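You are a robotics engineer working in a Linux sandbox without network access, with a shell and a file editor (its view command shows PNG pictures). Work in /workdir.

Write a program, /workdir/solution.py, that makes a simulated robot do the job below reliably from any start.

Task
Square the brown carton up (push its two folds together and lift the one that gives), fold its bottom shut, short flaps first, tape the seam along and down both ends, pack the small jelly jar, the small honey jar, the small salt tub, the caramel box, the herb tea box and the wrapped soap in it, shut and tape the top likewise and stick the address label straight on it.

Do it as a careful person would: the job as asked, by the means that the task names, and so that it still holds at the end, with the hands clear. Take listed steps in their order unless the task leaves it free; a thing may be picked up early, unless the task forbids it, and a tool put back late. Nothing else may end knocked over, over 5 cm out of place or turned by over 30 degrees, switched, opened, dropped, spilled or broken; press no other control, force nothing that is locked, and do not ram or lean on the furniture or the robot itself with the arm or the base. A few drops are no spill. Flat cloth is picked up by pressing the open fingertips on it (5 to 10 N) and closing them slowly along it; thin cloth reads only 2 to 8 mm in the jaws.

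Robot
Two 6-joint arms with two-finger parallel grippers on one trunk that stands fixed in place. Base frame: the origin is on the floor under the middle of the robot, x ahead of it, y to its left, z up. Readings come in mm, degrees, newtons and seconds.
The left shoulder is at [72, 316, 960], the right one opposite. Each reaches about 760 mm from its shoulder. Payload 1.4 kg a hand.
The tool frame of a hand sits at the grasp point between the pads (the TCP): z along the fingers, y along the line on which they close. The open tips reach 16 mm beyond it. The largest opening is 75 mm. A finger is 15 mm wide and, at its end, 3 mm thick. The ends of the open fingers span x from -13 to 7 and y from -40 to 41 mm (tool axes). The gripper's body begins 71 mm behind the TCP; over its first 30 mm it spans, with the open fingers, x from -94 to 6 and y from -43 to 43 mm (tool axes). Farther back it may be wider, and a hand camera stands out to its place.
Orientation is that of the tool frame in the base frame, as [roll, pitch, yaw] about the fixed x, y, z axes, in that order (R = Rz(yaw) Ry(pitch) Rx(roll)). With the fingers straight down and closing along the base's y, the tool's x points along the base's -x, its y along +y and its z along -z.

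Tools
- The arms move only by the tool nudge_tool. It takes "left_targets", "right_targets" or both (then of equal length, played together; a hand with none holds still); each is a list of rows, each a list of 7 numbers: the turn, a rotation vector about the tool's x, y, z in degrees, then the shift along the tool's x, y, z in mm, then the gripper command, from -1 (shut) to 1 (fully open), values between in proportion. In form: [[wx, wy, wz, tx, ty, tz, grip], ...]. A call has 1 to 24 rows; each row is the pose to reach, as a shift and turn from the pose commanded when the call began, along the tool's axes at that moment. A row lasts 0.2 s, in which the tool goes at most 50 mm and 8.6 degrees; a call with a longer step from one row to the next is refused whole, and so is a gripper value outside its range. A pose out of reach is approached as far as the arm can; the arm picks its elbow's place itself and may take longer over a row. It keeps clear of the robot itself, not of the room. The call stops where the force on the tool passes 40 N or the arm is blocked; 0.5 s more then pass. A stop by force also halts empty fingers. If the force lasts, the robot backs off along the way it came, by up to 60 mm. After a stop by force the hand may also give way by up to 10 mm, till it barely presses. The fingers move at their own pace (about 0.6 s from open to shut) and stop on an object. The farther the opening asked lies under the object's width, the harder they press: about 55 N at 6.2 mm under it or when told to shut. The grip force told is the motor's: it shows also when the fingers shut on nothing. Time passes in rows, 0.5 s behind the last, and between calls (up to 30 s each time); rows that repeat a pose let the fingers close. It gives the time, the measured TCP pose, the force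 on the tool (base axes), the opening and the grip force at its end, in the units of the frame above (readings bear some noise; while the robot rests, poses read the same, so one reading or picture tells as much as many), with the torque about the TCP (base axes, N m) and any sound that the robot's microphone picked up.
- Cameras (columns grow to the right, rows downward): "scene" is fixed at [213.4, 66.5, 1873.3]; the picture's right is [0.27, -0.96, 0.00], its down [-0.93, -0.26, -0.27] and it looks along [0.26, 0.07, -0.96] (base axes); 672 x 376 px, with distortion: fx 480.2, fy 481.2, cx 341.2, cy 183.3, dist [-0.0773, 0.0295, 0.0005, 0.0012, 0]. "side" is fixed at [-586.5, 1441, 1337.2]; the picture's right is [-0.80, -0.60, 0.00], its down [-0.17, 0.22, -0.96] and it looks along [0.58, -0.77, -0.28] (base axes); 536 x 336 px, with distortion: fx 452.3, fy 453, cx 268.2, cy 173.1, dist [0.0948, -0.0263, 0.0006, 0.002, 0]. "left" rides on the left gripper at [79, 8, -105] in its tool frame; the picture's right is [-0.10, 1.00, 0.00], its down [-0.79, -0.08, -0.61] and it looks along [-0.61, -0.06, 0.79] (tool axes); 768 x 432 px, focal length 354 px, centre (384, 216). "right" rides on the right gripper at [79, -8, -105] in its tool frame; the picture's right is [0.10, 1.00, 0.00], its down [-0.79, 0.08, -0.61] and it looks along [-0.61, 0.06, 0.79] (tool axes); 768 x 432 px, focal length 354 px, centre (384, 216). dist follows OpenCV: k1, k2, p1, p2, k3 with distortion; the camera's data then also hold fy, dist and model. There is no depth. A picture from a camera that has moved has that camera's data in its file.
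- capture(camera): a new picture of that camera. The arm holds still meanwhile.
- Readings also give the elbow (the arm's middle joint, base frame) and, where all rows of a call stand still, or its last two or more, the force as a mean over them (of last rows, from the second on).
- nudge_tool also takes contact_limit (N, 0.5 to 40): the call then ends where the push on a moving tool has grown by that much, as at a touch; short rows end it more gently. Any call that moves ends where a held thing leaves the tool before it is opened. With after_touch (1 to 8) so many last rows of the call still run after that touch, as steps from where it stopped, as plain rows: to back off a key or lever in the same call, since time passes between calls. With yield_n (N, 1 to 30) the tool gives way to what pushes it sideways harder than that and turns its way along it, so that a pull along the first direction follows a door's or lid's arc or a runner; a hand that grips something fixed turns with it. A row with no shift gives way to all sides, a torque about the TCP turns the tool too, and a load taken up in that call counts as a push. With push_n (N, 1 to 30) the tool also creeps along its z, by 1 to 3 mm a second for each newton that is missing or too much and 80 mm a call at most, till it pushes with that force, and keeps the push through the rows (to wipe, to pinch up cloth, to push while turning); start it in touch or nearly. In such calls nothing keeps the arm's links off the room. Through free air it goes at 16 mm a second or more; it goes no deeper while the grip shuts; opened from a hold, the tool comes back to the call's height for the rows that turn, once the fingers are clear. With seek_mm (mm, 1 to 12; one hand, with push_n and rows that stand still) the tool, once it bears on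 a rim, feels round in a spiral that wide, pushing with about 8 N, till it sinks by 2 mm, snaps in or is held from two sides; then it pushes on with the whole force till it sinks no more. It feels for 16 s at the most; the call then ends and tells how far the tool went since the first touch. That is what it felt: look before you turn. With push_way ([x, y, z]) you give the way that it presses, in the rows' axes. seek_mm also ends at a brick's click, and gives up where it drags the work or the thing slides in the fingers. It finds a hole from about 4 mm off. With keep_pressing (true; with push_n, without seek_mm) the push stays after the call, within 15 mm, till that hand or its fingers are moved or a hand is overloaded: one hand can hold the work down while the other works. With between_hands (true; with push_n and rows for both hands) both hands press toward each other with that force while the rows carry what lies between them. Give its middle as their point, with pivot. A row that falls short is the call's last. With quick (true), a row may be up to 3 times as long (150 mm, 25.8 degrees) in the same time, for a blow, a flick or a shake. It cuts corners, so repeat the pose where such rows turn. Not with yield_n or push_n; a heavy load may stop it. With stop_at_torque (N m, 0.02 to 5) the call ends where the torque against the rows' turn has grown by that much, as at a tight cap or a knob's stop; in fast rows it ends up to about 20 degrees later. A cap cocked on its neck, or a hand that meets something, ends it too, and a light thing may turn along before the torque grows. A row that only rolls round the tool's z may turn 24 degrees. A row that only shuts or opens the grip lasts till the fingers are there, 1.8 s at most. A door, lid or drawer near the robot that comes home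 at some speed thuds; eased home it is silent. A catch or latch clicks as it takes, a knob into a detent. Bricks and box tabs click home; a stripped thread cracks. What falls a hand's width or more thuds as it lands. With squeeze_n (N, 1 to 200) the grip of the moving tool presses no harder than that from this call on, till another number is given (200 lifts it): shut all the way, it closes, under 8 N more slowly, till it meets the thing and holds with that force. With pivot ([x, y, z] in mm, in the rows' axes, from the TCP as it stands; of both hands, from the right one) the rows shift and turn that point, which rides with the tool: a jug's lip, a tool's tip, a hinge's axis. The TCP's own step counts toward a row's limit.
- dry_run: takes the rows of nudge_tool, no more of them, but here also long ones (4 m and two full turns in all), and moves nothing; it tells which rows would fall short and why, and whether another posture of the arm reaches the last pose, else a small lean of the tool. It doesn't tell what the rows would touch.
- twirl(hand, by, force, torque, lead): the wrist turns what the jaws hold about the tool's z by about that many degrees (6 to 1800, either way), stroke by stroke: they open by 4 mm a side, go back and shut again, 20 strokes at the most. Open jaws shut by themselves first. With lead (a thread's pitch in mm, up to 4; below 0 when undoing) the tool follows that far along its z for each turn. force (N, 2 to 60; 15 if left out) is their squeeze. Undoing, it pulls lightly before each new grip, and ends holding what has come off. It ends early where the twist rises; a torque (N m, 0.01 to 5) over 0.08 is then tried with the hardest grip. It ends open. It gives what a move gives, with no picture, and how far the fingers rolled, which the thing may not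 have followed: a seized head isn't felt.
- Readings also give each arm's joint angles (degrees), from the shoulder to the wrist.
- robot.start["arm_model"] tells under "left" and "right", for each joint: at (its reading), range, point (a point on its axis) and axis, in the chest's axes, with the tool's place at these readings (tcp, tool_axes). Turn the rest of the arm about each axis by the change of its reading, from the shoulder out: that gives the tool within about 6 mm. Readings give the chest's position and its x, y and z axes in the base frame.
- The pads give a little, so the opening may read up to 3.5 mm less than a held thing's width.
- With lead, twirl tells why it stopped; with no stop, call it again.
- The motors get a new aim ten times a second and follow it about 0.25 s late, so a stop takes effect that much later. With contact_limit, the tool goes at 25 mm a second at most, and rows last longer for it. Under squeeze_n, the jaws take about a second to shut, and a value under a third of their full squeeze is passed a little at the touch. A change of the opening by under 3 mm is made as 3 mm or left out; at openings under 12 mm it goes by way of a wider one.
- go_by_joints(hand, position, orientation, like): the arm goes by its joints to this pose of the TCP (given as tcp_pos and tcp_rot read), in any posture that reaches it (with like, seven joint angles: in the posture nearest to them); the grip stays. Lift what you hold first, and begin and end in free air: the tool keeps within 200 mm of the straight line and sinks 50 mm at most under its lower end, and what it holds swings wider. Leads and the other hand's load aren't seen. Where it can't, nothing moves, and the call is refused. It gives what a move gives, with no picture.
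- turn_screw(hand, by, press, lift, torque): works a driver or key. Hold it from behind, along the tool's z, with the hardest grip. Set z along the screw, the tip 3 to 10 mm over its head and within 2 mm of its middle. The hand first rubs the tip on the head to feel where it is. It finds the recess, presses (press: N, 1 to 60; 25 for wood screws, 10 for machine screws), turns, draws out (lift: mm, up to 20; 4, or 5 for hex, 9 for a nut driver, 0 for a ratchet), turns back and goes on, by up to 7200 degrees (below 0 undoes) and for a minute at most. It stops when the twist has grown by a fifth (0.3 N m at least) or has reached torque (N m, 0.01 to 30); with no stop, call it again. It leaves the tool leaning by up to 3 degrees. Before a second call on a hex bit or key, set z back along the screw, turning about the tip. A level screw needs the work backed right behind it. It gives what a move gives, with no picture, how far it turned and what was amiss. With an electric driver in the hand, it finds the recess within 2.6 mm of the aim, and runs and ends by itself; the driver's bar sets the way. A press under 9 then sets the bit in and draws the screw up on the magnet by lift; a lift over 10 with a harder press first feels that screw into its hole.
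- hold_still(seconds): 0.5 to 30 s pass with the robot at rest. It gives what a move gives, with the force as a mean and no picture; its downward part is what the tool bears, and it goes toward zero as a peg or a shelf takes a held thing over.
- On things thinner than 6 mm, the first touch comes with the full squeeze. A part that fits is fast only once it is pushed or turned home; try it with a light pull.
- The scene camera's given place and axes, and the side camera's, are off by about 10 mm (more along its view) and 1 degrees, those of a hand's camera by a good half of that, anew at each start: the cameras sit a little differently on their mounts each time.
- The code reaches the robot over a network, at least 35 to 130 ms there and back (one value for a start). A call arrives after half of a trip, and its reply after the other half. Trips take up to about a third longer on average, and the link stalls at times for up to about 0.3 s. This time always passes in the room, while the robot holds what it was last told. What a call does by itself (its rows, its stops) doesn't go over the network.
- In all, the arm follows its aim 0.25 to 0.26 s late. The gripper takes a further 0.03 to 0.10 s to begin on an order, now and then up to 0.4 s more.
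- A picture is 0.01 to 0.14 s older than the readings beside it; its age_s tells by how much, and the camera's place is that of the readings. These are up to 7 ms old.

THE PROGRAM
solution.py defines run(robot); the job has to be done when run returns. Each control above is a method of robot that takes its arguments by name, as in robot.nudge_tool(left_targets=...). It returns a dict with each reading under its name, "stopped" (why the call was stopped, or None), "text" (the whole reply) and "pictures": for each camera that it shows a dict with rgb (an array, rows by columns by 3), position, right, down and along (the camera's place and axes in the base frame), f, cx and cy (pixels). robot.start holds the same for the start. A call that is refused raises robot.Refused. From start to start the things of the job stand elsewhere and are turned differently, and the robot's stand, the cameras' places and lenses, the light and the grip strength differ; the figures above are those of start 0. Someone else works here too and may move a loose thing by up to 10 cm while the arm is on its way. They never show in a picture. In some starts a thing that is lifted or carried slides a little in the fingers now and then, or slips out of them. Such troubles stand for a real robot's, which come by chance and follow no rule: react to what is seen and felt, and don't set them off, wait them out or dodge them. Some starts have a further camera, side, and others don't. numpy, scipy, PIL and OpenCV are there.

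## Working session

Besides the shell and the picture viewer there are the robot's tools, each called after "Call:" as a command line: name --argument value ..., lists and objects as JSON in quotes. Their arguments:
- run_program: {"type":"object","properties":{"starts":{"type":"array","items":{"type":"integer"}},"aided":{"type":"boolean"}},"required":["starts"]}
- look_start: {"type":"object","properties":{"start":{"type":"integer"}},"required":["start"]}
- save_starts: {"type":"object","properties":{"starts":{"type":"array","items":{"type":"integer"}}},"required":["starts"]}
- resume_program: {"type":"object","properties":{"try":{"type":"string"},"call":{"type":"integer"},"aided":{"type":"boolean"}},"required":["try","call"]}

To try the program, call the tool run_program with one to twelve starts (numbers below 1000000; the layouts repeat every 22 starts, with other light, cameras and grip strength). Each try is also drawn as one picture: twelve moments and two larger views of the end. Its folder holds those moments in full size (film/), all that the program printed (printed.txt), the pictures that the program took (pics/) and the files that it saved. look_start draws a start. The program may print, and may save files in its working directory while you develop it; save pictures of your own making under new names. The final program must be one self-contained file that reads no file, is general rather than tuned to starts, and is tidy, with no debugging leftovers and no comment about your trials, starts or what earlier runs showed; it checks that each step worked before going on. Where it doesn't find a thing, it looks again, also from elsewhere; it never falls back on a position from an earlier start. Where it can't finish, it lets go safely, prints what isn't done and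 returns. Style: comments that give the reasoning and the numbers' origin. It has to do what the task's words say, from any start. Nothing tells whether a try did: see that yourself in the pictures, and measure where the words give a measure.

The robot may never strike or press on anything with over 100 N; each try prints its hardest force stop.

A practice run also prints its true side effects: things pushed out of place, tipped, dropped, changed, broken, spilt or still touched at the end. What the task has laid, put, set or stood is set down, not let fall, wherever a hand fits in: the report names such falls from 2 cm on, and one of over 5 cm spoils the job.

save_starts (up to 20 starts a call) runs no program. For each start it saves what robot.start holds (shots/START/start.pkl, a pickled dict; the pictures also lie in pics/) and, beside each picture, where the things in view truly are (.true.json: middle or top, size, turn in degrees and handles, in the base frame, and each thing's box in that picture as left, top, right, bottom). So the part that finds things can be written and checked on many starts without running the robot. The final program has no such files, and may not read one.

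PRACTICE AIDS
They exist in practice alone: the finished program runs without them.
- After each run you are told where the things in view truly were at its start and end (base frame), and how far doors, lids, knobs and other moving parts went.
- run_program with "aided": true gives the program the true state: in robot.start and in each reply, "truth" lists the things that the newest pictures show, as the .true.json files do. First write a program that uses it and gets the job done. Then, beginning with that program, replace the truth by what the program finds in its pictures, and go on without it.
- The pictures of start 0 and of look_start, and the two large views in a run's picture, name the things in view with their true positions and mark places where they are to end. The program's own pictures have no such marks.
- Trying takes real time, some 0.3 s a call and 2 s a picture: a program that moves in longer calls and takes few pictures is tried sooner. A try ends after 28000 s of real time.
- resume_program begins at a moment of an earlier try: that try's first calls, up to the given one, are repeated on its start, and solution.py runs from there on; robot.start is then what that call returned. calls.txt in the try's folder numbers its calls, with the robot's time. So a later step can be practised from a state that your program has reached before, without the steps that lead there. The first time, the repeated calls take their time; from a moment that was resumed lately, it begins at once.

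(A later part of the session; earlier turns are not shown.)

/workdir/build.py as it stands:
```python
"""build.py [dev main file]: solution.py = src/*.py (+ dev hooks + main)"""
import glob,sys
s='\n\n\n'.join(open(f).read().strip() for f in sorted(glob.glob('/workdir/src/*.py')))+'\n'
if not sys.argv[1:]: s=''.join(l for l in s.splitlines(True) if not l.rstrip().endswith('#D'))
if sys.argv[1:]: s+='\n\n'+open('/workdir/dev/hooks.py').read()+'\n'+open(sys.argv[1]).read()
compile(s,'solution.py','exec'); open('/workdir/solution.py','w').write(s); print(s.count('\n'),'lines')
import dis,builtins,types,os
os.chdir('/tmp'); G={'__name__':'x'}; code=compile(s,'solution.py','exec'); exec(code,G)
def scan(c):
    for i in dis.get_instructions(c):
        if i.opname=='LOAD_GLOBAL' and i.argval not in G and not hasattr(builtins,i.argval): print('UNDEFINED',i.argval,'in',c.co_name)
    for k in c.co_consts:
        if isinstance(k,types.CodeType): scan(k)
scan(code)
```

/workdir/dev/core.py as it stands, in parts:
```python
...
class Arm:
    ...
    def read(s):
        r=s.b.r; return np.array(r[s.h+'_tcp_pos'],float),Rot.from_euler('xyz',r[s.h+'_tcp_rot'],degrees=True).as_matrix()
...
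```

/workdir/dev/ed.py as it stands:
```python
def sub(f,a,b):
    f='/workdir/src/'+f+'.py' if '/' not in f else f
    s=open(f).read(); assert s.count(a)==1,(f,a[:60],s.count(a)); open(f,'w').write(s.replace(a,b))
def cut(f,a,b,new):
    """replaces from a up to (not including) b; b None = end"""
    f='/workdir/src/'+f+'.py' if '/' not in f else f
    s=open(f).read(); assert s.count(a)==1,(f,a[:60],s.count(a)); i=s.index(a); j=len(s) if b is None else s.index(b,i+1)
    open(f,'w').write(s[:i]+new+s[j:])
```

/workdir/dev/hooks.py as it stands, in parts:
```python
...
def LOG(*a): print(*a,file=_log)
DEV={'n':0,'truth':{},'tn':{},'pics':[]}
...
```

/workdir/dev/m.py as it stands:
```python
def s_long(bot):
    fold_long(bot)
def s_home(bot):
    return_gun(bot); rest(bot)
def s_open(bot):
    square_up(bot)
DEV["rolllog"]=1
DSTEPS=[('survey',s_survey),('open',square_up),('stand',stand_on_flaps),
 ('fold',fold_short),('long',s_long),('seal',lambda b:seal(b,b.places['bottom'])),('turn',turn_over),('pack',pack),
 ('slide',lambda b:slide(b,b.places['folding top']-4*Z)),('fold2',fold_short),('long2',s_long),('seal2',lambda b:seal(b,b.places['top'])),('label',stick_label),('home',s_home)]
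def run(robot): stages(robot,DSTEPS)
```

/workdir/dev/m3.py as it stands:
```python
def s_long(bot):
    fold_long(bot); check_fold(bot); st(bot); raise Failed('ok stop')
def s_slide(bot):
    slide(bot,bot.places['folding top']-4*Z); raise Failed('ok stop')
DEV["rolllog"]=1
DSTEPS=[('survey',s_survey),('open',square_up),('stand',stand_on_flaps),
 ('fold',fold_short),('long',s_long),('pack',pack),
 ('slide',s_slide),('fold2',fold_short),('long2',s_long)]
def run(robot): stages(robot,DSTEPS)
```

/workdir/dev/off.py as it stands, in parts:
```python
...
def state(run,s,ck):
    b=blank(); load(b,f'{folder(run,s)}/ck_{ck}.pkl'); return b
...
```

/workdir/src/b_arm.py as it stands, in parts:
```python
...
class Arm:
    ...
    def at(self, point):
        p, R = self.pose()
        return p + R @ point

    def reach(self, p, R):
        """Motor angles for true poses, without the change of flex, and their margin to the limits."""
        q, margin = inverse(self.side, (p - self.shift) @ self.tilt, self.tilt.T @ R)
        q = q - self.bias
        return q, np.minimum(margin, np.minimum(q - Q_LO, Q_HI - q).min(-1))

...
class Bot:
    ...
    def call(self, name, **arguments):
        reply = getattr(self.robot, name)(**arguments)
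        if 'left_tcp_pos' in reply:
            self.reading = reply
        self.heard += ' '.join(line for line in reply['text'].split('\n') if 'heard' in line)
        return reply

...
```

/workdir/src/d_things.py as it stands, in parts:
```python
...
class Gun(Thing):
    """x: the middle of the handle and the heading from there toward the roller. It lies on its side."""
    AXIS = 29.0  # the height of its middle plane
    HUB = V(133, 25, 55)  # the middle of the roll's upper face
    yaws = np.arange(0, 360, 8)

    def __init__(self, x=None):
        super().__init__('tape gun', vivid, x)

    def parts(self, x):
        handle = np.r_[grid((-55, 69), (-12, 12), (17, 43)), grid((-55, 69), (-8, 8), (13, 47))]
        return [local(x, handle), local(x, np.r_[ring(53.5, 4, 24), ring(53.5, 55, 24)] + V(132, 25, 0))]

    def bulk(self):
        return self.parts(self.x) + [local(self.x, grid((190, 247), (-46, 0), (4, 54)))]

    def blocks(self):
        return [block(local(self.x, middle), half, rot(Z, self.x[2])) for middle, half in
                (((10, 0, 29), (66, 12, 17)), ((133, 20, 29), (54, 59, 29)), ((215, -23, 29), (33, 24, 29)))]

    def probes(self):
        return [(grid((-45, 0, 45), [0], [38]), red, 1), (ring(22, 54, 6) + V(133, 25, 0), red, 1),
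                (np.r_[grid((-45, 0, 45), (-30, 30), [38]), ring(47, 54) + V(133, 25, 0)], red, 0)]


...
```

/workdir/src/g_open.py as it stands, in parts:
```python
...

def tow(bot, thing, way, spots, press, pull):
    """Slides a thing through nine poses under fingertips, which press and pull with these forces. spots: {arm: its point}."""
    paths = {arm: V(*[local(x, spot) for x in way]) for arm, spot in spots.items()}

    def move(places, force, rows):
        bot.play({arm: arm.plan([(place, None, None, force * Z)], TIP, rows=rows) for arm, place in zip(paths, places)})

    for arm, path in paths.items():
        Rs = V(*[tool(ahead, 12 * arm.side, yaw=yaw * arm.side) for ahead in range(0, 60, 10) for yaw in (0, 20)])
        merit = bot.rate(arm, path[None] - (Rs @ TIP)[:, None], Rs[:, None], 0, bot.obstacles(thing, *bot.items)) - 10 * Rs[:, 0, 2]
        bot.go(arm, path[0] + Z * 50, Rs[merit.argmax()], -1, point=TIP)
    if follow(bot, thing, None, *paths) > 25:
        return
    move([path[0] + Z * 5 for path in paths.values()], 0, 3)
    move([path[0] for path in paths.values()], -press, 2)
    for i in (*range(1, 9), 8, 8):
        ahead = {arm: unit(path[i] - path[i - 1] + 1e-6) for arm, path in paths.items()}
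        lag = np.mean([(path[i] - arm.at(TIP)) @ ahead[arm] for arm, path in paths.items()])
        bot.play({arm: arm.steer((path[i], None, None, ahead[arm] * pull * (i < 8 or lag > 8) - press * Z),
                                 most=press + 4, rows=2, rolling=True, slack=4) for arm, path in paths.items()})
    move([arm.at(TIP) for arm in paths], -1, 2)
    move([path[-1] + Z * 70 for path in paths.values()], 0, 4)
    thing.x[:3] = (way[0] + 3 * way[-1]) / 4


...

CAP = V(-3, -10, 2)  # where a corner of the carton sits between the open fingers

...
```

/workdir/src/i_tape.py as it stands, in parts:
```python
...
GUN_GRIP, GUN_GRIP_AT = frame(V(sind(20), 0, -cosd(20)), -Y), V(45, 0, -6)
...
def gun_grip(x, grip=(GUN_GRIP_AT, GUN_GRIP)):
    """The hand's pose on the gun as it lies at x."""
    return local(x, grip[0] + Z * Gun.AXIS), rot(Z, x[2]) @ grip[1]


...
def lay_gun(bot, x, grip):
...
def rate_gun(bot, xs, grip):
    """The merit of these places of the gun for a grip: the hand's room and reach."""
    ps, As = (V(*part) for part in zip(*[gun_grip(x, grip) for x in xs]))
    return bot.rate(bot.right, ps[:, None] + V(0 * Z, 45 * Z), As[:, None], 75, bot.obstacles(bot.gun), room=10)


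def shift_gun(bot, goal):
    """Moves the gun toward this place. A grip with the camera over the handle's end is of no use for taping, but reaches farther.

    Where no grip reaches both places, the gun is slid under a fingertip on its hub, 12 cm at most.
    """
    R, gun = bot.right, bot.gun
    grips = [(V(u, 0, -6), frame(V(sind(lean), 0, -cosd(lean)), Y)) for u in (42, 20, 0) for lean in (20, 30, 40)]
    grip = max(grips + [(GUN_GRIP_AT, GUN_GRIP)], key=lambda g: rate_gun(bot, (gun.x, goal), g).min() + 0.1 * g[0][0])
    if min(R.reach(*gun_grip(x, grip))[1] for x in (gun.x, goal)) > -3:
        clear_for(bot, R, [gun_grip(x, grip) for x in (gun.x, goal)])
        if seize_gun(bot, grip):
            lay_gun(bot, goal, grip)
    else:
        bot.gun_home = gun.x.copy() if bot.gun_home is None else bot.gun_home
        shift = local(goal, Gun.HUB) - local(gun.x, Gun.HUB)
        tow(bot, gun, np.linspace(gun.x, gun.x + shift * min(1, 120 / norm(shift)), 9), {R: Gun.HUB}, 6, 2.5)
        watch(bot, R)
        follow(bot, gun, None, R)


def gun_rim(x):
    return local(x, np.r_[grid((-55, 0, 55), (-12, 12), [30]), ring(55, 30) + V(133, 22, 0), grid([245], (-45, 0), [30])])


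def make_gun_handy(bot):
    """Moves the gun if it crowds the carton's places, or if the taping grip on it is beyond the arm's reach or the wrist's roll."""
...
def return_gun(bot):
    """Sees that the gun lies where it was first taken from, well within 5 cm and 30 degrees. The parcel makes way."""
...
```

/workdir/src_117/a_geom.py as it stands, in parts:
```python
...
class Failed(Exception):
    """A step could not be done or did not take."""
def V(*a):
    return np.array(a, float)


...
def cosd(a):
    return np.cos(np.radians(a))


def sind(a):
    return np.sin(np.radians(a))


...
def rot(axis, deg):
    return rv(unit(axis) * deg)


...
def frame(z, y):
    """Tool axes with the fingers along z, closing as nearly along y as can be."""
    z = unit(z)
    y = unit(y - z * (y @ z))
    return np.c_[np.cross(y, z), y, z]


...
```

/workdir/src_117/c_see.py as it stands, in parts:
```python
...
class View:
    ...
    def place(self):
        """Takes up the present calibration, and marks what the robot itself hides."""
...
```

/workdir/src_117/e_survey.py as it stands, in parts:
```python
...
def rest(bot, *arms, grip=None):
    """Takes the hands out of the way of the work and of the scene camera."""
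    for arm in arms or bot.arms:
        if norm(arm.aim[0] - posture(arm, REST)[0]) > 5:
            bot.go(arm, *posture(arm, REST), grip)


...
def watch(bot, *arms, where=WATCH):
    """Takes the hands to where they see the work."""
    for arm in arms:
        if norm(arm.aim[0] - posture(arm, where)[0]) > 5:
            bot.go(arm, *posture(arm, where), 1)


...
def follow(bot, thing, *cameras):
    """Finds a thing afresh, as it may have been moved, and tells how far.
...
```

```bash
cd /workdir; export OMP_NUM_THREADS=1; cat > /tmp/e.py <<'E'
exec(open('/workdir/dev/ed.py').read())
old=open('/workdir/src_117/g_open.py').read()
i=old.index('def tow('); j=old.index('CAP = V(')
cut('g_open','def tow(','CAP = V(',old[i:j])
sub('d_things',"    HUB = V(133, 25, 55)  # the middle of the roll's upper face\n","")
cut('i_tape','def shift_gun(','def gun_rim(','''def shift_gun(bot, goal):
    """Moves the gun to this place. Grips with the camera over the handle's end are of no use for taping, but reach farther.

    So do grips that are canted about the handle, which sit higher to keep the lower finger off the table.
    """
    grips = [((V(u, 0, -6 + 0.55 * abs(cant)), rot(X, cant) @ frame(V(sind(lean), 0, -cosd(lean)), Y)), 0.1 * u - 1.2 * abs(cant))
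             for u in (42, 20, 0) for lean in (20, 30, 40) for cant in (0, -12, 12, -22, 22)]
    grip = max(grips + [((GUN_GRIP_AT, GUN_GRIP), 4.5)], key=lambda g: rate_gun(bot, (bot.gun.x, goal), g[0]).min() + g[1])[0]
    LOG('shift', bot.gun.x, goal, grip[0], grip[1][:, 2])  #D
    clear_for(bot, bot.right, [gun_grip(x, grip) for x in (bot.gun.x, goal)])
    if seize_gun(bot, grip):
        lay_gun(bot, goal, grip)


''')
E
python3 /tmp/e.py; cat > /tmp/t.py <<'E'
exec(open('/workdir/dev/off.py').read())
b=state(117,111,'seal'); R=b.right
import time
for x in (V(608,-452,49),V(619,-471,50),V(640,-490,50),V(660,-470,60),V(690,-480,60)):
    b.gun.x=x; b.gun_home=V(608,-452,49.)
    def seize_gun(bot,grip): print('   margin',[R.reach(*gun_grip(y,grip))[1].round() for y in (x,)],rate_gun(b,[x],grip)); raise Failed('x')
    def clear_for(*a): pass
    t=time.process_time()
    try: make_gun_handy(b)
    except Failed: pass
    print(time.process_time()-t)
E
python3 /tmp/t.py; python3 build.py dev/m.py; grep -n CKPT runs/117_start111/log.txt
```

```text
shift [ 608. -452.   49.] [ 588. -452.   49.] [ 0.  0. -6.] [ 0.6  0.  -0.8]
   margin [np.float64(8.0)] [15.1]
   ! Failed: x
0.783687378
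shift [ 619. -471.   50.] [ 588. -452.   49.] [42.   0.   0.6] [ 0.6 -0.2 -0.7]
   margin [np.float64(18.0)] [25.]
   ! Failed: x
0.784756738
shift [ 640. -490.   50.] [ 588. -452.   49.] [42.   0.   6.1] [ 0.6 -0.3 -0.7]
   margin [np.float64(23.0)] [25.]
   ! Failed: x
0.7745494919999998
shift [ 660. -470.   60.] [ 588. -452.   49.] [20.   0.   6.1] [ 0.6 -0.3 -0.7]
   margin [np.float64(11.0)] [18.8]
   ! Failed: x
0.7857035280000004
shift [ 690. -480.   60.] [ 588. -452.   49.] [20.   0.   6.1] [ 0.6 -0.3 -0.7]
   margin [np.float64(-33.0)] [-135.2]
   ! Failed: x
0.786577667
3149 lines
1:CKPT survey call 0 t 0
24:CKPT open call 32 t 35
112:CKPT stand call 130 t 214
122:CKPT fold call 142 t 233
171:CKPT long call 195 t 284
204:CKPT seal call 229 t 316
```

```bash
cd /workdir; export OMP_NUM_THREADS=1; cp dev/m.py dev/m3.py; cat >> dev/m3.py <<'E'
def test(bot):
    def G(u,lean,cant): return (V(u, 0, -6 + 0.55 * abs(cant)), rot(X, cant) @ frame(V(sind(lean), 0, -cosd(lean)), Y))
    rest(bot,bot.left)
    s=max((1,-1),key=lambda s:bot.right.reach(*gun_grip(bot.gun.x,G(42,40,12*s)))[1])
    for goal,g in ((V(588,-452,49.),G(42,40,12*s)),(V(640,-490,50.),G(42,40,22*s)),(V(588,-452,49.),G(42,40,22*s)),(V(608,-452,49.),G(42,30,12*s)),(V(588,-452,49.),G(42,30,22*s)),(V(608,-452,49.),G(20,40,12*s))):
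        LOG('TEST',goal,g[0],g[1][:,2])
        if seize_gun(bot,g):
            bot.call('capture',camera='scene'); LOG('   held',DEV['truth']['red tape gun'])
            lay_gun(bot,goal,g)
        watch(bot,bot.right); follow(bot,bot.gun,None,bot.right)
    raise Failed('ok stop')
DSTEPS[5]=('seal',test)
E
python3 build.py dev/m3.py
```

```text
3161 lines
```

Call:
resume_program --try "117_start111" --call 229 --aided true

```text
start 111: the program ran to its end; ended at 387 s after 55 calls; force stops 0; side effects: none; picture: runs/120_start111/film.png
truly, at the start (base frame, mm): brown carton middle [539.0, -40.0, 722.0], turned -100.0 degrees; small jelly jar middle [438.0, 242.0, 751.0], turned -137.0 degrees; brown carton inside top [495.0, -32.0, 798.0], turned -100.0 degrees; small honey jar middle [545.0, 364.0, 751.0], turned -42.0 degrees; small salt tub middle [525.0, 496.0, 750.0], turned 70.0 degrees; caramel box middle [377.0, -52.0, 750.0], turned -107.0 degrees; herb tea box middle [419.0, -373.0, 752.0], turned -89.0 degrees; wrapped soap middle [419.0, -461.0, 737.0], turned -116.0 degrees; address label middle [659.0, 353.0, 795.0], turned -99.0 degrees; brown carton back bottom flap middle [427.0, -173.0, 731.0], turned to 0.0 degrees (shut 90.0, open 0.0); brown carton right bottom flap middle [425.0, -208.0, 724.0], turned to -0.0 degrees (shut 90.0, open 0.0); brown carton front bottom flap middle [452.0, -25.0, 722.0], turned to 0.0 degrees (shut 90.0, open 0.0); brown carton left bottom flap middle [461.0, 9.0, 728.0], turned to 0.0 degrees (shut 90.0, open 0.0); brown carton back wall middle [514.0, -188.0, 731.0], turned to 178.0 degrees (shut 90.0, open 0.0); brown carton left wall middle [545.0, -5.0, 728.0],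 turned to 2.0 degrees (shut 90.0, open 0.0); brown carton back top flap middle [602.0, -203.0, 731.0], turned to 0.0 degrees (shut 90.0, open 0.0)
truly, at the end (base frame, mm): brown carton middle [457.0, -103.0, 846.0], turned -27.0 degrees; small jelly jar middle [439.0, 288.0, 751.0], turned -138.0 degrees; brown carton inside top [492.0, -34.0, 891.0], turned -27.0 degrees; small honey jar middle [545.0, 364.0, 751.0], turned -42.0 degrees; small salt tub middle [525.0, 496.0, 750.0], turned 70.0 degrees; caramel box middle [404.0, -558.0, 750.0], turned -92.0 degrees; herb tea box middle [419.0, -373.0, 752.0], turned -89.0 degrees; wrapped soap middle [419.0, -461.0, 737.0], turned -116.0 degrees; address label middle [659.0, 353.0, 795.0], turned -99.0 degrees; brown carton front bottom flap middle [471.0, -75.0, 920.0], turned to 53.0 degrees (shut 90.0, open 0.0); brown carton left bottom flap middle [429.0, -3.0, 894.0], turned to 88.8 degrees (shut 90.0, open 0.0); brown carton left wall middle [396.0, 15.0, 846.0], turned to 87.4 degrees (shut 90.0, open 0.0); brown carton front top flap middle [458.0, -101.0, 758.0], turned to 2.1 degrees (shut 90.0, open 0.0); brown carton right bottom flap middle [561.0, -68.0, 894.0], turned to 88.7 degrees (shut 90.0, open 0.0); brown carton back bottom flap middle [520.0, 6.0, 922.0], turned to 48.6 degrees (shut 90.0, open 0.0); brown carton left top flap middle [396.0, 15.0, 762.0], turned to 1.1 degrees (shut 90.0, open 0.0)
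truly, parts that move: brown carton back bottom flap turns from 90 (shut) to 0 (open) degrees: 0 at the start, 0 to 48.6 on the way, 48.6 at the end; brown carton right bottom flap turns from 90 (shut) to 0 (open) degrees: -0 at the start, -0 to 88.7 on the way, 88.7 at the end; brown carton front bottom flap turns from 90 (shut) to 0 (open) degrees: 0 at the start, 0 to 53 on the way, 53 at the end; brown carton left bottom flap turns from 90 (shut) to 0 (open) degrees: 0 at the start, 0 to 88.8 on the way, 88.8 at the end; brown carton back wall turns from 90 (shut) to 0 (open) degrees: 178 at the start, 92.6 to 178 on the way, 92.6 at the end; brown carton left wall turns from 90 (shut) to 0 (open) degrees: 2 at the start, 2 to 87.4 on the way, 87.4 at the end; brown carton back top flap turns from 90 (shut) to 0 (open) degrees: 0 at the start, 0 to 0.5 on the way, 0.5 at the end; brown carton left top flap turns from 90 (shut) to 0 (open) degrees: 1.1 at the start, 1.1 to 1.1 on the way, 1.1 at the end
FAILED seal Failed('ok stop')
```

```bash
cd /workdir; cut -c1-230 runs/120_start111/log.txt
```

```text
restored /workdir/runs/118_start111/ck_seal.key
CKPT seal call 229 t 316
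#230 t320 go<rest | l [244 331 972] e[-1  1 -2] f[-0.4 -0.4  1.6] g0
TEST [ 588. -452.   49.] [42.   0.   0.6] [ 0.6 -0.2 -0.7]
#231 t323 go<seize_gun | r [ 658 -431  830] e[ 2 -1  1] f[ 0.3 -0.   0.3] g75
    saw tape gun [ 617. -470.   50.] moved 1 sup 0.73/97 cpu 0.1 err [-2.9  1.8 -0. ] 
#234 t325 seize_gun<test | r [ 654 -431  742] e[ 0 -1  3] f[ 0.5  0.3 -0.6] g75
#235 t327 seize_gun<test | r [ 655 -426  750] e[ 1  3 10] f[ 2.5 -0.5 -4. ] g22
#236 t329 seize_gun<test | r [ 654 -428  777] e[ 0  2 -7] f[-1.  -0.8  1.5] g22
   held {'name': 'red tape gun', 'centre': [669.0, -388.0, 783.0], 'size': [307.0, 125.0, 58.0], 'yaw': 50.0, 'tilt': 11, 'foot_top_z': [740.0, 826.0], 'handles': [[621.0, -471.0, 788.0]]}
#238 t330 lay_gun<test | r [ 632 -413  754] e[ 6 -1 13] f[ 1.7  0.4 -4.3] g22 CLEAR-6
#239 t332 lay_gun<test | r [ 632 -413  755] e[ 7 -1 15] f[ 2.2  0.3 -5. ] g22
#240 t333 lay_gun<test | r [ 626 -411  741] e[0 1 2] f[ 1.2  0.1 -2.6] g75
#241 t334 lay_gun<test | r [ 623 -411  824] e[-2  1 -5] f[-1.7 -0.2  1.7] g75
#242 t337 go<watch | r [ 306 -233  987] e[0 0 0] f[-0.3 -0.1 -0.5] g75
    saw tape gun [ 600. -451.   50.] moved 12 sup 0.85/82 cpu 0.1 err [-21.5  19.8  -0.5] 
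TEST [ 640. -490.   50.] [42.   0.   6.1] [ 0.6 -0.3 -0.7]
#245 t340 go<seize_gun | r [ 638 -412  838] e[0 0 2] f[0.5 0.1 0.2] g75
    saw tape gun [ 604. -458.   52.] moved 8 sup 0.73/92 cpu 0.1 err [-3.1  1.4  0.8] 
#248 t342 seize_gun<test | r [ 643 -419  750] e[ 2 -2  4] f[ 0.7  0.2 -0.9] g75
#249 t345 seize_gun<test | r [ 648 -415  760] e[ 7  2 14] f[ 3.  -0.6 -4.3] g22
#250 t346 seize_gun<test | r [ 641 -417  785] e[ 1  0 -5] f[-2.2 -0.4  2.4] g22
   held {'name': 'red tape gun', 'centre': [655.0, -375.0, 788.0], 'size': [307.0, 125.0, 58.0], 'yaw': 55.0, 'tilt': 24, 'foot_top_z': [714.0, 862.0], 'handles': [[614.0, -461.0, 779.0]]}
#252 t348 lay_gun<test | r [ 682 -451  759] e[ 4  0 11] f[ 1.3 -0.1 -2.2] g22 CLEAR-4
#253 t349 lay_gun<test | r [ 684 -451  760] e[ 5  0 15] f[ 1.9 -0.3 -3.2] g22
#254 t351 lay_gun<test | r [ 684 -450  762] e[ 6  0 16] f[ 2.  -0.4 -3.2] g75
#255 t353 lay_gun<test | r [ 678 -449  831] e[ 0  2 -4] f[-1.7 -0.4  2.5] g75
      dq [ 3.4  0.2  0.3 -1.5  0.9  2.9]
#256 t356 go<watch | r [ 308 -230  986] e[ 1  3 -1] f[-1.  -0.9  1.6] g75
      anchored [ 2.2 -0.4  0.5 -0.1  0.6  2.3] 357
    saw tape gun [ 678. -503.   55.] moved 40 sup 0.82/63 cpu 0.3 err [ 64.  -41.7  -0.4] 
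TEST [ 588. -452.   49.] [42.   0.   6.1] [ 0.6 -0.3 -0.7]
#261 t361 go<seize_gun | r [ 713 -462  838] e[-1 -1  1] f[-0.4  0.2  0.2] g75
    saw tape gun [ 675. -504.   54.] moved 3 sup 0.70/93 cpu 0.1 err [-2.5  1.   0.9] 
#264 t365 go<watch | r [ 306 -234  987] e[ 0 -1  1] f[ 0.2  0.2 -1.7] g75
    saw tape gun [ 676. -499.   54.] moved 5 sup 0.79/63 cpu 0.1 err [-1.9  5.8  0.7] 
TEST [ 608. -452.   49.] [42.   0.   0.6] [ 0.5 -0.2 -0.8]
#267 t368 go<seize_gun | r [ 714 -458  832] e[0 1 1] f[-0.1 -0.   0.5] g75
    saw tape gun [ 676. -504.   54.] moved 5 sup 0.74/99 cpu 0.1 err [-2.2  1.1  1. ] 
#270 t372 go<watch | r [ 308 -233  989] e[2 0 3] f[ 0.3  0.2 -2.1] g75
    saw tape gun [ 676. -499.   54.] moved 5 sup 0.78/62 cpu 0.1 err [-1.7  5.8  0.8] 
TEST [ 588. -452.   49.] [42.   0.   6.1] [ 0.5 -0.3 -0.8]
#273 t376 go<seize_gun | r [ 715 -462  837] e[ 2 -2  2] f[0.3 0.2 0. ] g75
    saw tape gun [ 675. -504.   54.] moved 5 sup 0.77/101 cpu 0.1 err [-2.5  1.   1. ] 
#276 t379 go<watch | r [ 306 -233  986] e[-1  0 -1] f[-0.5 -0.3 -0.1] g75
    saw tape gun [ 677. -500.   54.] moved 5 sup 0.82/66 cpu 0.1 err [-1.5  5.5  1. ] 
TEST [ 608. -452.   49.] [20.   0.   0.6] [ 0.6 -0.2 -0.7]
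#279 t383 go<seize_gun | r [ 700 -475  833] e[0 0 1] f[-0.6  0.1  0.9] g75
    saw tape gun [ 677. -505.   54.] moved 5 sup 0.73/99 cpu 0.1 err [-1.5  0.3  0.8] 
#282 t387 go<watch | r [ 306 -234  987] e[ 0 -1  1] f[ 0.2  0.1 -1.9] g75
    saw tape gun [ 677. -500.   54.] moved 5 sup 0.85/68 cpu 0.1 err [-1.1  4.8  1.2] 
   ! Failed: ok stop
FAILED seal ok stop
```

```bash
cd /workdir; export OMP_NUM_THREADS=1; head -30 src/a_geom.py; cat > /tmp/e.py <<'E'
exec(open('/workdir/dev/ed.py').read())
cut('i_tape','def shift_gun(','def gun_rim(','''def shift_gun(bot, goal):
    """Moves the gun to this place. Grips with the camera over the handle's end are of no use for taping, but reach farther.

    So does a hand that is canted about the handle, which it takes higher up to keep the lower finger off the table.
    The gun then rolls into line with the fingers, and is laid down without the cant.
    """
    def choice(at, A, cant):
        first, last = [(at + Z * 0.55 * abs(cant), rot(X, angle) @ A) for angle in (cant, 0)]
        return min(rate_gun(bot, [bot.gun.x], first)[0], rate_gun(bot, [goal], last)[0]) + 0.1 * at[0] - 1.2 * abs(cant), first, last

    grips = [(V(u, 0, -6), frame(V(sind(lean), 0, -cosd(lean)), Y)) for u in (42, 20, 0) for lean in (20, 30, 40)]
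    _, first, last = max((choice(*grip, cant) for grip in grips + [(GUN_GRIP_AT, GUN_GRIP)] for cant in (0, -12, 12, -22, 22)),
                         key=lambda found: found[0])
    LOG('shift', bot.gun.x, goal, first[0], first[1][:, 2])  #D
    clear_for(bot, bot.right, [gun_grip(bot.gun.x, first), gun_grip(goal, last)])
    if seize_gun(bot, first):
        lay_gun(bot, goal, last)


''')
E
python3 /tmp/e.py; python3 /tmp/t.py;  cp dev/m.py dev/m3.py; cat >> dev/m3.py <<'E'
def test(bot):
    def G(u,lean,cant,z=None): return (V(u, 0, -6 + 0.55 * abs(cant if z is None else z)), rot(X, cant) @ frame(V(sind(lean), 0, -cosd(lean)), Y))
    rest(bot,bot.left)
    s=max((1,-1),key=lambda s:bot.right.reach(*gun_grip(bot.gun.x,G(42,40,12*s)))[1])
    for goal,g in ((V(588,-452,49.),(42,40,12*s)),(V(590,-440,50.),(42,40,22*s)),(V(588,-452,49.),(42,30,22*s)),(V(598,-452,49.),(20,40,12*s))):
        LOG('TEST',goal,g)
        if seize_gun(bot,G(*g)):
            bot.call('capture',camera='scene'); LOG('   held',DEV['truth']['red tape gun'])
            lay_gun(bot,goal,G(g[0],g[1],0,g[2]))
        watch(bot,bot.right); follow(bot,bot.gun,None,bot.right); LOG(DEV['truth']['red tape gun'])
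    return_gun(bot)
    raise Failed('ok stop')
DSTEPS[5]=('seal',test)
E
python3 build.py dev/m3.py
```

```text
import re
from contextlib import suppress

import cv2
import numpy as np
from scipy.spatial import ConvexHull
from scipy.spatial.transform import Rotation

# =====================================================================================
# Geometry. Lengths are in mm, angles in degrees, forces in N, all in the base frame.
# =====================================================================================
X, Y, Z = np.eye(3)
LEVEL = np.array([1.0, 1.0, 0.0])
TABLE = 720.0  # height of the packing table


class Failed(Exception):
    """A step could not be done or did not take."""


def V(*a):
    return np.array(a, float)


def norm(v):
    return np.linalg.norm(v, axis=-1)


def unit(v):
    return np.asarray(v, float) / norm(v)[..., None]
shift [ 608. -452.   49.] [ 588. -452.   49.] [ 0.  0. -6.] [ 0.6  0.  -0.8]
   margin [np.float64(8.0)] [15.1]
   ! Failed: x
0.8535360419999999
shift [ 619. -471.   50.] [ 588. -452.   49.] [20.   0.   0.6] [ 0.6 -0.2 -0.7]
   margin [np.float64(22.0)] [25.]
   ! Failed: x
0.8430250350000001
shift [ 640. -490.   50.] [ 588. -452.   49.] [20.   0.   6.1] [ 0.6 -0.3 -0.7]
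   margin [np.float64(27.0)] [25.]
   ! Failed: x
0.8393713869999999
shift [ 660. -470.   60.] [ 588. -452.   49.] [20.   0.   6.1] [ 0.6 -0.3 -0.7]
   margin [np.float64(11.0)] [18.8]
   ! Failed: x
0.8351972490000001
shift [ 690. -480.   60.] [ 588. -452.   49.] [20.   0.   6.1] [ 0.6 -0.3 -0.7]
   margin [np.float64(-33.0)] [-135.2]
   ! Failed: x
0.8423817960000006
3167 lines
```

Call:
resume_program --try "117_start111" --call 229 --aided true

```text
start 111: the program ran to its end; ended at 427 s after 85 calls; force stops 0; side effects: none; picture: runs/121_start111/film.png
truly, at the start (base frame, mm): brown carton middle [539.0, -40.0, 722.0], turned -100.0 degrees; small jelly jar middle [438.0, 242.0, 751.0], turned -137.0 degrees; brown carton inside top [495.0, -32.0, 798.0], turned -100.0 degrees; small honey jar middle [545.0, 364.0, 751.0], turned -42.0 degrees; small salt tub middle [525.0, 496.0, 750.0], turned 70.0 degrees; caramel box middle [377.0, -52.0, 750.0], turned -107.0 degrees; herb tea box middle [419.0, -373.0, 752.0], turned -89.0 degrees; wrapped soap middle [419.0, -461.0, 737.0], turned -116.0 degrees; address label middle [659.0, 353.0, 795.0], turned -99.0 degrees; brown carton back bottom flap middle [427.0, -173.0, 731.0], turned to 0.0 degrees (shut 90.0, open 0.0); brown carton right bottom flap middle [425.0, -208.0, 724.0], turned to -0.0 degrees (shut 90.0, open 0.0); brown carton front bottom flap middle [452.0, -25.0, 722.0], turned to 0.0 degrees (shut 90.0, open 0.0); brown carton left bottom flap middle [461.0, 9.0, 728.0], turned to 0.0 degrees (shut 90.0, open 0.0); brown carton back wall middle [514.0, -188.0, 731.0], turned to 178.0 degrees (shut 90.0, open 0.0); brown carton left wall middle [545.0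, -5.0, 728.0], turned to 2.0 degrees (shut 90.0, open 0.0); brown carton back top flap middle [602.0, -203.0, 731.0], turned to 0.0 degrees (shut 90.0, open 0.0)
truly, at the end (base frame, mm): brown carton middle [457.0, -103.0, 846.0], turned -27.0 degrees; small jelly jar middle [439.0, 288.0, 751.0], turned -138.0 degrees; brown carton inside top [492.0, -34.0, 891.0], turned -27.0 degrees; small honey jar middle [545.0, 364.0, 751.0], turned -42.0 degrees; small salt tub middle [525.0, 496.0, 750.0], turned 70.0 degrees; caramel box middle [404.0, -558.0, 750.0], turned -92.0 degrees; herb tea box middle [419.0, -373.0, 752.0], turned -89.0 degrees; wrapped soap middle [419.0, -461.0, 737.0], turned -116.0 degrees; address label middle [659.0, 353.0, 795.0], turned -99.0 degrees; brown carton front bottom flap middle [471.0, -75.0, 920.0], turned to 53.0 degrees (shut 90.0, open 0.0); brown carton left bottom flap middle [429.0, -3.0, 894.0], turned to 88.8 degrees (shut 90.0, open 0.0); brown carton left wall middle [396.0, 15.0, 846.0], turned to 87.4 degrees (shut 90.0, open 0.0); brown carton front top flap middle [458.0, -101.0, 758.0], turned to 2.1 degrees (shut 90.0, open 0.0); brown carton right bottom flap middle [561.0, -68.0, 894.0], turned to 88.7 degrees (shut 90.0, open 0.0); brown carton back bottom flap middle [520.0, 6.0, 922.0], turned to 48.6 degrees (shut 90.0, open 0.0); brown carton left top flap middle [396.0, 15.0, 762.0], turned to 1.1 degrees (shut 90.0, open 0.0)
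truly, parts that move: brown carton back bottom flap turns from 90 (shut) to 0 (open) degrees: 0 at the start, 0 to 48.6 on the way, 48.6 at the end; brown carton right bottom flap turns from 90 (shut) to 0 (open) degrees: -0 at the start, -0 to 88.7 on the way, 88.7 at the end; brown carton front bottom flap turns from 90 (shut) to 0 (open) degrees: 0 at the start, 0 to 53 on the way, 53 at the end; brown carton left bottom flap turns from 90 (shut) to 0 (open) degrees: 0 at the start, 0 to 88.8 on the way, 88.8 at the end; brown carton back wall turns from 90 (shut) to 0 (open) degrees: 178 at the start, 92.6 to 178 on the way, 92.6 at the end; brown carton left wall turns from 90 (shut) to 0 (open) degrees: 2 at the start, 2 to 87.4 on the way, 87.4 at the end; brown carton back top flap turns from 90 (shut) to 0 (open) degrees: 0 at the start, 0 to 0.5 on the way, 0.5 at the end; brown carton left top flap turns from 90 (shut) to 0 (open) degrees: 1.1 at the start, 1.1 to 1.1 on the way, 1.1 at the end
FAILED seal Failed('ok stop')
```

```bash
cd /workdir; cut -c1-200 runs/121_start111/log.txt
```

```text
restored /workdir/runs/120_start111/ck_seal.key
CKPT seal call 229 t 316
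#230 t320 go<rest | l [244 331 972] e[-1  1 -2] f[-0.4 -0.4  1.6] g0
TEST [ 588. -452.   49.] (42, 40, -12)
#231 t323 go<seize_gun | r [ 658 -431  830] e[ 2 -1  1] f[ 0.3 -0.   0.3] g75
    saw tape gun [ 617. -470.   50.] moved 1 sup 0.73/97 cpu 0.1 err [-2.9  1.8 -0. ] 
#234 t325 seize_gun<test | r [ 655 -431  742] e[ 1 -2  3] f[ 0.8  0.2 -0.8] g75
#235 t327 seize_gun<test | r [ 657 -427  750] e[ 3  3 10] f[ 2.2 -0.5 -4. ] g22
#236 t329 seize_gun<test | r [ 652 -430  778] e[-1 -1 -7] f[-1.1 -0.4  1.1] g22
   held {'name': 'red tape gun', 'centre': [667.0, -389.0, 781.0], 'size': [307.0, 125.0, 58.0], 'yaw': 49.0, 'tilt': 11, 'foot_top_z': [739.0, 824.0], 'handles': [[620.0, -471.0, 786.0]]}
#238 t331 lay_gun<test | r [ 627 -413  747] e[ 3 -2  5] f[-0.7  0.4 -0.1] g22 CLEAR-9
#239 t332 lay_gun<test | r [ 629 -412  745] e[ 5 -1  6] f[-1.   0.1 -0.9] g22
   ! 240  right hand : row 1 (row 1: the arm can't take that pose from this posture; short by 0.0 mm and 3.0 degrees)
#240 t334 lay_gun<test | r [ 629 -412  746] e[0 0 0] f[-1.1  0.  -1. ] g75
#241 t335 lay_gun<test | r [ 617 -409  825] e[-7  2 -4] f[-6.9  0.3  2.9] g75
      dq [  8.4 -10.4  15.1 -12.2   4.7   2.8]
#242 t338 go<watch | r [ 292 -232  971] e[-15   1 -16] f[-7.5 -3.1 15.8] g75
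      anchored [ 2.8 -1.8  2.5 -0.1  2.7  2. ] 339
    saw tape gun [ 592. -450.   49.] moved 5 sup 0.88/106 cpu 0.1 err [-27.6  21.5   0.2] 
{'name': 'red tape gun', 'centre': [667.0, -389.0, 781.0], 'size': [307.0, 125.0, 58.0], 'yaw': 49.0, 'tilt': 11, 'foot_top_z': [739.0, 824.0], 'handles': [[620.0, -471.0, 786.0]]}
TEST [ 590. -440.   50.] (42, 40, -22)
#246 t342 go<seize_gun | r [ 631 -411  838] e[0 0 2] f[0.7 0.1 0.1] g75
    saw tape gun [ 591. -451.   49.] moved 2 sup 0.77/97 cpu 0.1 err [-3.4  1.1  0.6] 
#249 t344 seize_gun<test | r [ 629 -414  748] e[ 0 -1  3] f[ 1.5  0.  -1.7] g75
#250 t347 seize_gun<test | r [ 636 -411  759] e[ 6  2 13] f[ 3.2 -0.7 -5.2] g22
   ! 251 stopped in row 4 (right hand): the held thing left the tool; the commanded pose is now the measured one stopped in row 4 (right hand): the held thing left the tool; the commanded pose is now 
#251 t348 seize_gun<test | r [ 651 -416  819] e[0 0 0] f[-0. -0.  0.] g0
#252 t350 seize_gun<test | r [ 601 -409  759] e[-29   3 -31] f[-0.3  0.1  6.1] g75
      dq [0.6 4.  1.8 9.4 5.  0.5]
#253 t351 go<seize_gun | r [ 603 -411  796] e[-25   2 -38] f[-0.9  0.3  7.5] g75
      anchored [0.1 0.5 0.6 1.2 2.2 0.3] 352
    saw tape gun [ 592. -449.   44.] moved 2 sup 0.68/87 cpu 0.1 err [-2.2  2.   0.7] 
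#257 t354 seize_gun<test | r [ 635 -413  747] e[1 1 1] f[ 1.8 -0.1 -2.4] g75
#258 t357 seize_gun<test | r [ 640 -410  757] e[ 6  3 11] f[ 4.2 -0.8 -5.9] g22
#259 t358 seize_gun<test | r [ 634 -410  787] e[ 0  4 -4] f[-1.6 -0.4  1.8] g22
   held {'name': 'red tape gun', 'centre': [652.0, -373.0, 790.0], 'size': [307.0, 125.0, 58.0], 'yaw': 46.0, 'tilt': 22, 'foot_top_z': [724.0, 856.0], 'handles': [[598.0, -451.0, 786.0]]}
#261 t361 lay_gun<test | r [ 627 -401  752] e[ 2 -3  5] f[ 0.5  0.5 -0.4] g22 CLEAR-11
#262 t362 lay_gun<test | r [ 625 -400  745] e[ 0 -2  0] f[ 0.5  0.2 -0.4] g22
#263 t364 lay_gun<test | r [ 625 -399  745] e[ 0 -1  0] f[ 0.3  0.  -0.1] g75
#264 t365 lay_gun<test | r [ 624 -399  832] e[-2 -1 -4] f[-1.  -0.2  1.6] g75
#265 t368 go<watch | r [ 305 -233  987] e[-1  0  0] f[ 0.  -0.1 -1.1] g75
    saw tape gun [ 587. -440.   52.] moved 3 sup 0.88/98 cpu 0.1 err [-10.8  11.1   5.7] 
{'name': 'red tape gun', 'centre': [652.0, -373.0, 790.0], 'size': [307.0, 125.0, 58.0], 'yaw': 46.0, 'tilt': 22, 'foot_top_z': [724.0, 856.0], 'handles': [[598.0, -451.0, 786.0]]}
TEST [ 588. -452.   49.] (42, 30, -22)
#268 t372 go<seize_gun | r [ 623 -401  834] e[0 0 1] f[ 0.8 -0.  -0.7] g75
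    saw tape gun [ 587. -443.   51.] moved 3 sup 0.76/99 cpu 0.1 err [-2.8  1.1  0.3] 
#271 t374 seize_gun<test | r [ 623 -405  744] e[-1  0  1] f[ 1.7 -0.2 -2.3] g75
#272 t376 seize_gun<test | r [ 630 -404  756] e[ 6  0 12] f[ 3.1 -0.5 -5. ] g22
#273 t378 seize_gun<test | r [ 622 -403  785] e[-1  2 -4] f[-1.9 -0.3  3.1] g22
   held {'name': 'red tape gun', 'centre': [635.0, -358.0, 793.0], 'size': [307.0, 125.0, 58.0], 'yaw': 55.0, 'tilt': 24, 'foot_top_z': [716.0, 869.0], 'handles': [[595.0, -444.0, 782.0]]}
#275 t380 lay_gun<test | r [ 625 -415  753] e[ 2 -2  8] f[ 0.8  0.6 -1.6] g22 CLEAR-10
#276 t381 lay_gun<test | r [ 622 -417  745] e[-1 -4  2] f[ 0.5  0.9 -0.3] g22
#277 t383 lay_gun<test | r [ 622 -417  745] e[-1 -4  3] f[ 0.7  0.9 -0.4] g75
#278 t385 lay_gun<test | r [ 620 -412  828] e[-4  1 -6] f[-1.6 -0.1  2.6] g75
#279 t388 go<watch | r [ 307 -232  988] e[0 1 2] f[ 0.1 -0.  -1.1] g75
    saw tape gun [ 585. -454.   49.] moved 4 sup 0.90/82 cpu 0.1 err [-10.1 -10.4  -5.6] 
{'name': 'red tape gun', 'centre': [635.0, -358.0, 793.0], 'size': [307.0, 125.0, 58.0], 'yaw': 55.0, 'tilt': 24, 'foot_top_z': [716.0, 869.0], 'handles': [[595.0, -444.0, 782.0]]}
TEST [ 598. -452.   49.] (20, 40, -12)
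#282 t392 go<seize_gun | r [ 609 -433  834] e[ 1 -2  4] f[ 0.7  0.1 -0.6] g75
    saw tape gun [ 585. -459.   50.] moved 5 sup 0.71/95 cpu 0.1 err [-2.7  0.9  0.7] 
#285 t394 seize_gun<test | r [ 608 -436  742] e[0 0 3] f[ 0.1  0.2 -0.1] g75
#286 t396 seize_gun<test | r [ 608 -433  743] e[0 2 3] f[ 0.9 -0.2 -1.7] g22
#287 t398 seize_gun<test | r [ 617 -434  797] e[ 9  1 12] f[-0.9 -0.7 -0.4] g24
   held {'name': 'red tape gun', 'centre': [647.0, -397.0, 752.0], 'size': [307.0, 125.0, 58.0], 'yaw': 47.0, 'tilt': 3, 'foot_top_z': [719.0, 784.0], 'handles': [[595.0, -477.0, 751.0]]}
   ! 289 stopped in row 1 (right hand): the held thing left the tool; the commanded pose is now the measured one stopped in row 1 (right hand): the held thing left the tool; the commanded pose is now 
#289 t399 lay_gun<test | r [ 627 -435  813] e[0 0 0] f[-0. -0. -0.] g0 CLEAR-9
#290 t400 find_lost<lay_gun | r [ 605 -438  788] e[-21  -2 -24] f[-0.1  0.9  4.4] g75
      dq [ 0.9  5.6 -3.7  9.8  5.8  1.7]
#291 t402 go<find_lost | r [ 613 -448  871] e[-13  -2 -26] f[1.5 1.2 4.1] g75
      anchored [ 1.   2.5 -1.1  2.   2.3  1.5] 403
#296 t407 go<watch | r [ 303 -234  987] e[-3 -2  1] f[ 0.4  0.7 -2. ] g75
    saw tape gun [ 594. -472.   46.] moved 4 sup 0.87/72 cpu 0.1 err [-3.   5.8  0.4] 
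{'name': 'red tape gun', 'centre': [650.0, -399.0, 749.0], 'size': [307.0, 125.0, 58.0], 'yaw': 46.0, 'tilt': 0, 'foot_top_z': [720.0, 778.0], 'handles': [[597.0, -478.0, 749.0]]}
    saw tape gun [ 594. -472.   46.] moved 0 sup 0.83/67 cpu 0.1 err [-3.3  6.1  0.2] 
shift [ 593.7 -471.9   46.2] [ 609.8 -453.6   49.1] [ 0.  0. -6.] [ 0.6  0.  -0.8]
      dq [-0.9  3.1 -6.9  3.1  0.7 -0.8]
#301 t411 go<seize_gun | r [ 607 -468  824] e[ 5 -5  1] f[ 1.3  0.  -0. ] g75
      anchored [-1.   3.1 -2.4  0.6  0.6 -0.7] 412
    saw tape gun [ 596. -476.   46.] moved 4 sup 0.64/90 cpu 0.1 err [-1.1  2.5  0.4] 
#305 t414 seize_gun<shift_gun | r [ 604 -468  735] e[ 0 -1  3] f[-0.2  0.4  0.1] g75
#306 t416 seize_gun<shift_gun | r [ 603 -467  732] e[-1 -1  0] f[-0.3  0.3  0.3] g22
#307 t418 seize_gun<shift_gun | r [ 606 -469  779] e[ 2 -2  2] f[-1.5  0.1  2.4] g22
#308 t419 lay_gun<shift_gun | r [ 619 -444  737] e[1 0 3] f[ 0.7  0.8 -1. ] g22 CLEAR-4
#309 t420 lay_gun<shift_gun | r [ 618 -444  733] e[0 0 1] f[ 0.6  0.5 -1.7] g22
#310 t422 lay_gun<shift_gun | r [ 618 -445  734] e[ 0 -1  1] f[ 1.1  0.6 -2.1] g75
#311 t424 lay_gun<shift_gun | r [ 618 -443  818] e[-1  1 -5] f[-0.5  0.1  1.6] g75
#312 t427 go<watch | r [ 307 -234  988] e[ 1 -1  1] f[ 0.   0.1 -1.6] g75
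    saw tape gun [ 607. -450.   49.] moved 5 sup 0.91/91 cpu 0.1 err [ 9.9 28.3  3.4] 
   ! Failed: ok stop
FAILED seal ok stop
```

```bash
cd /workdir; export OMP_NUM_THREADS=1; python3 build.py dev/m.py; rm -rf src_122; cp -r src src_122
```

```text
3154 lines
```

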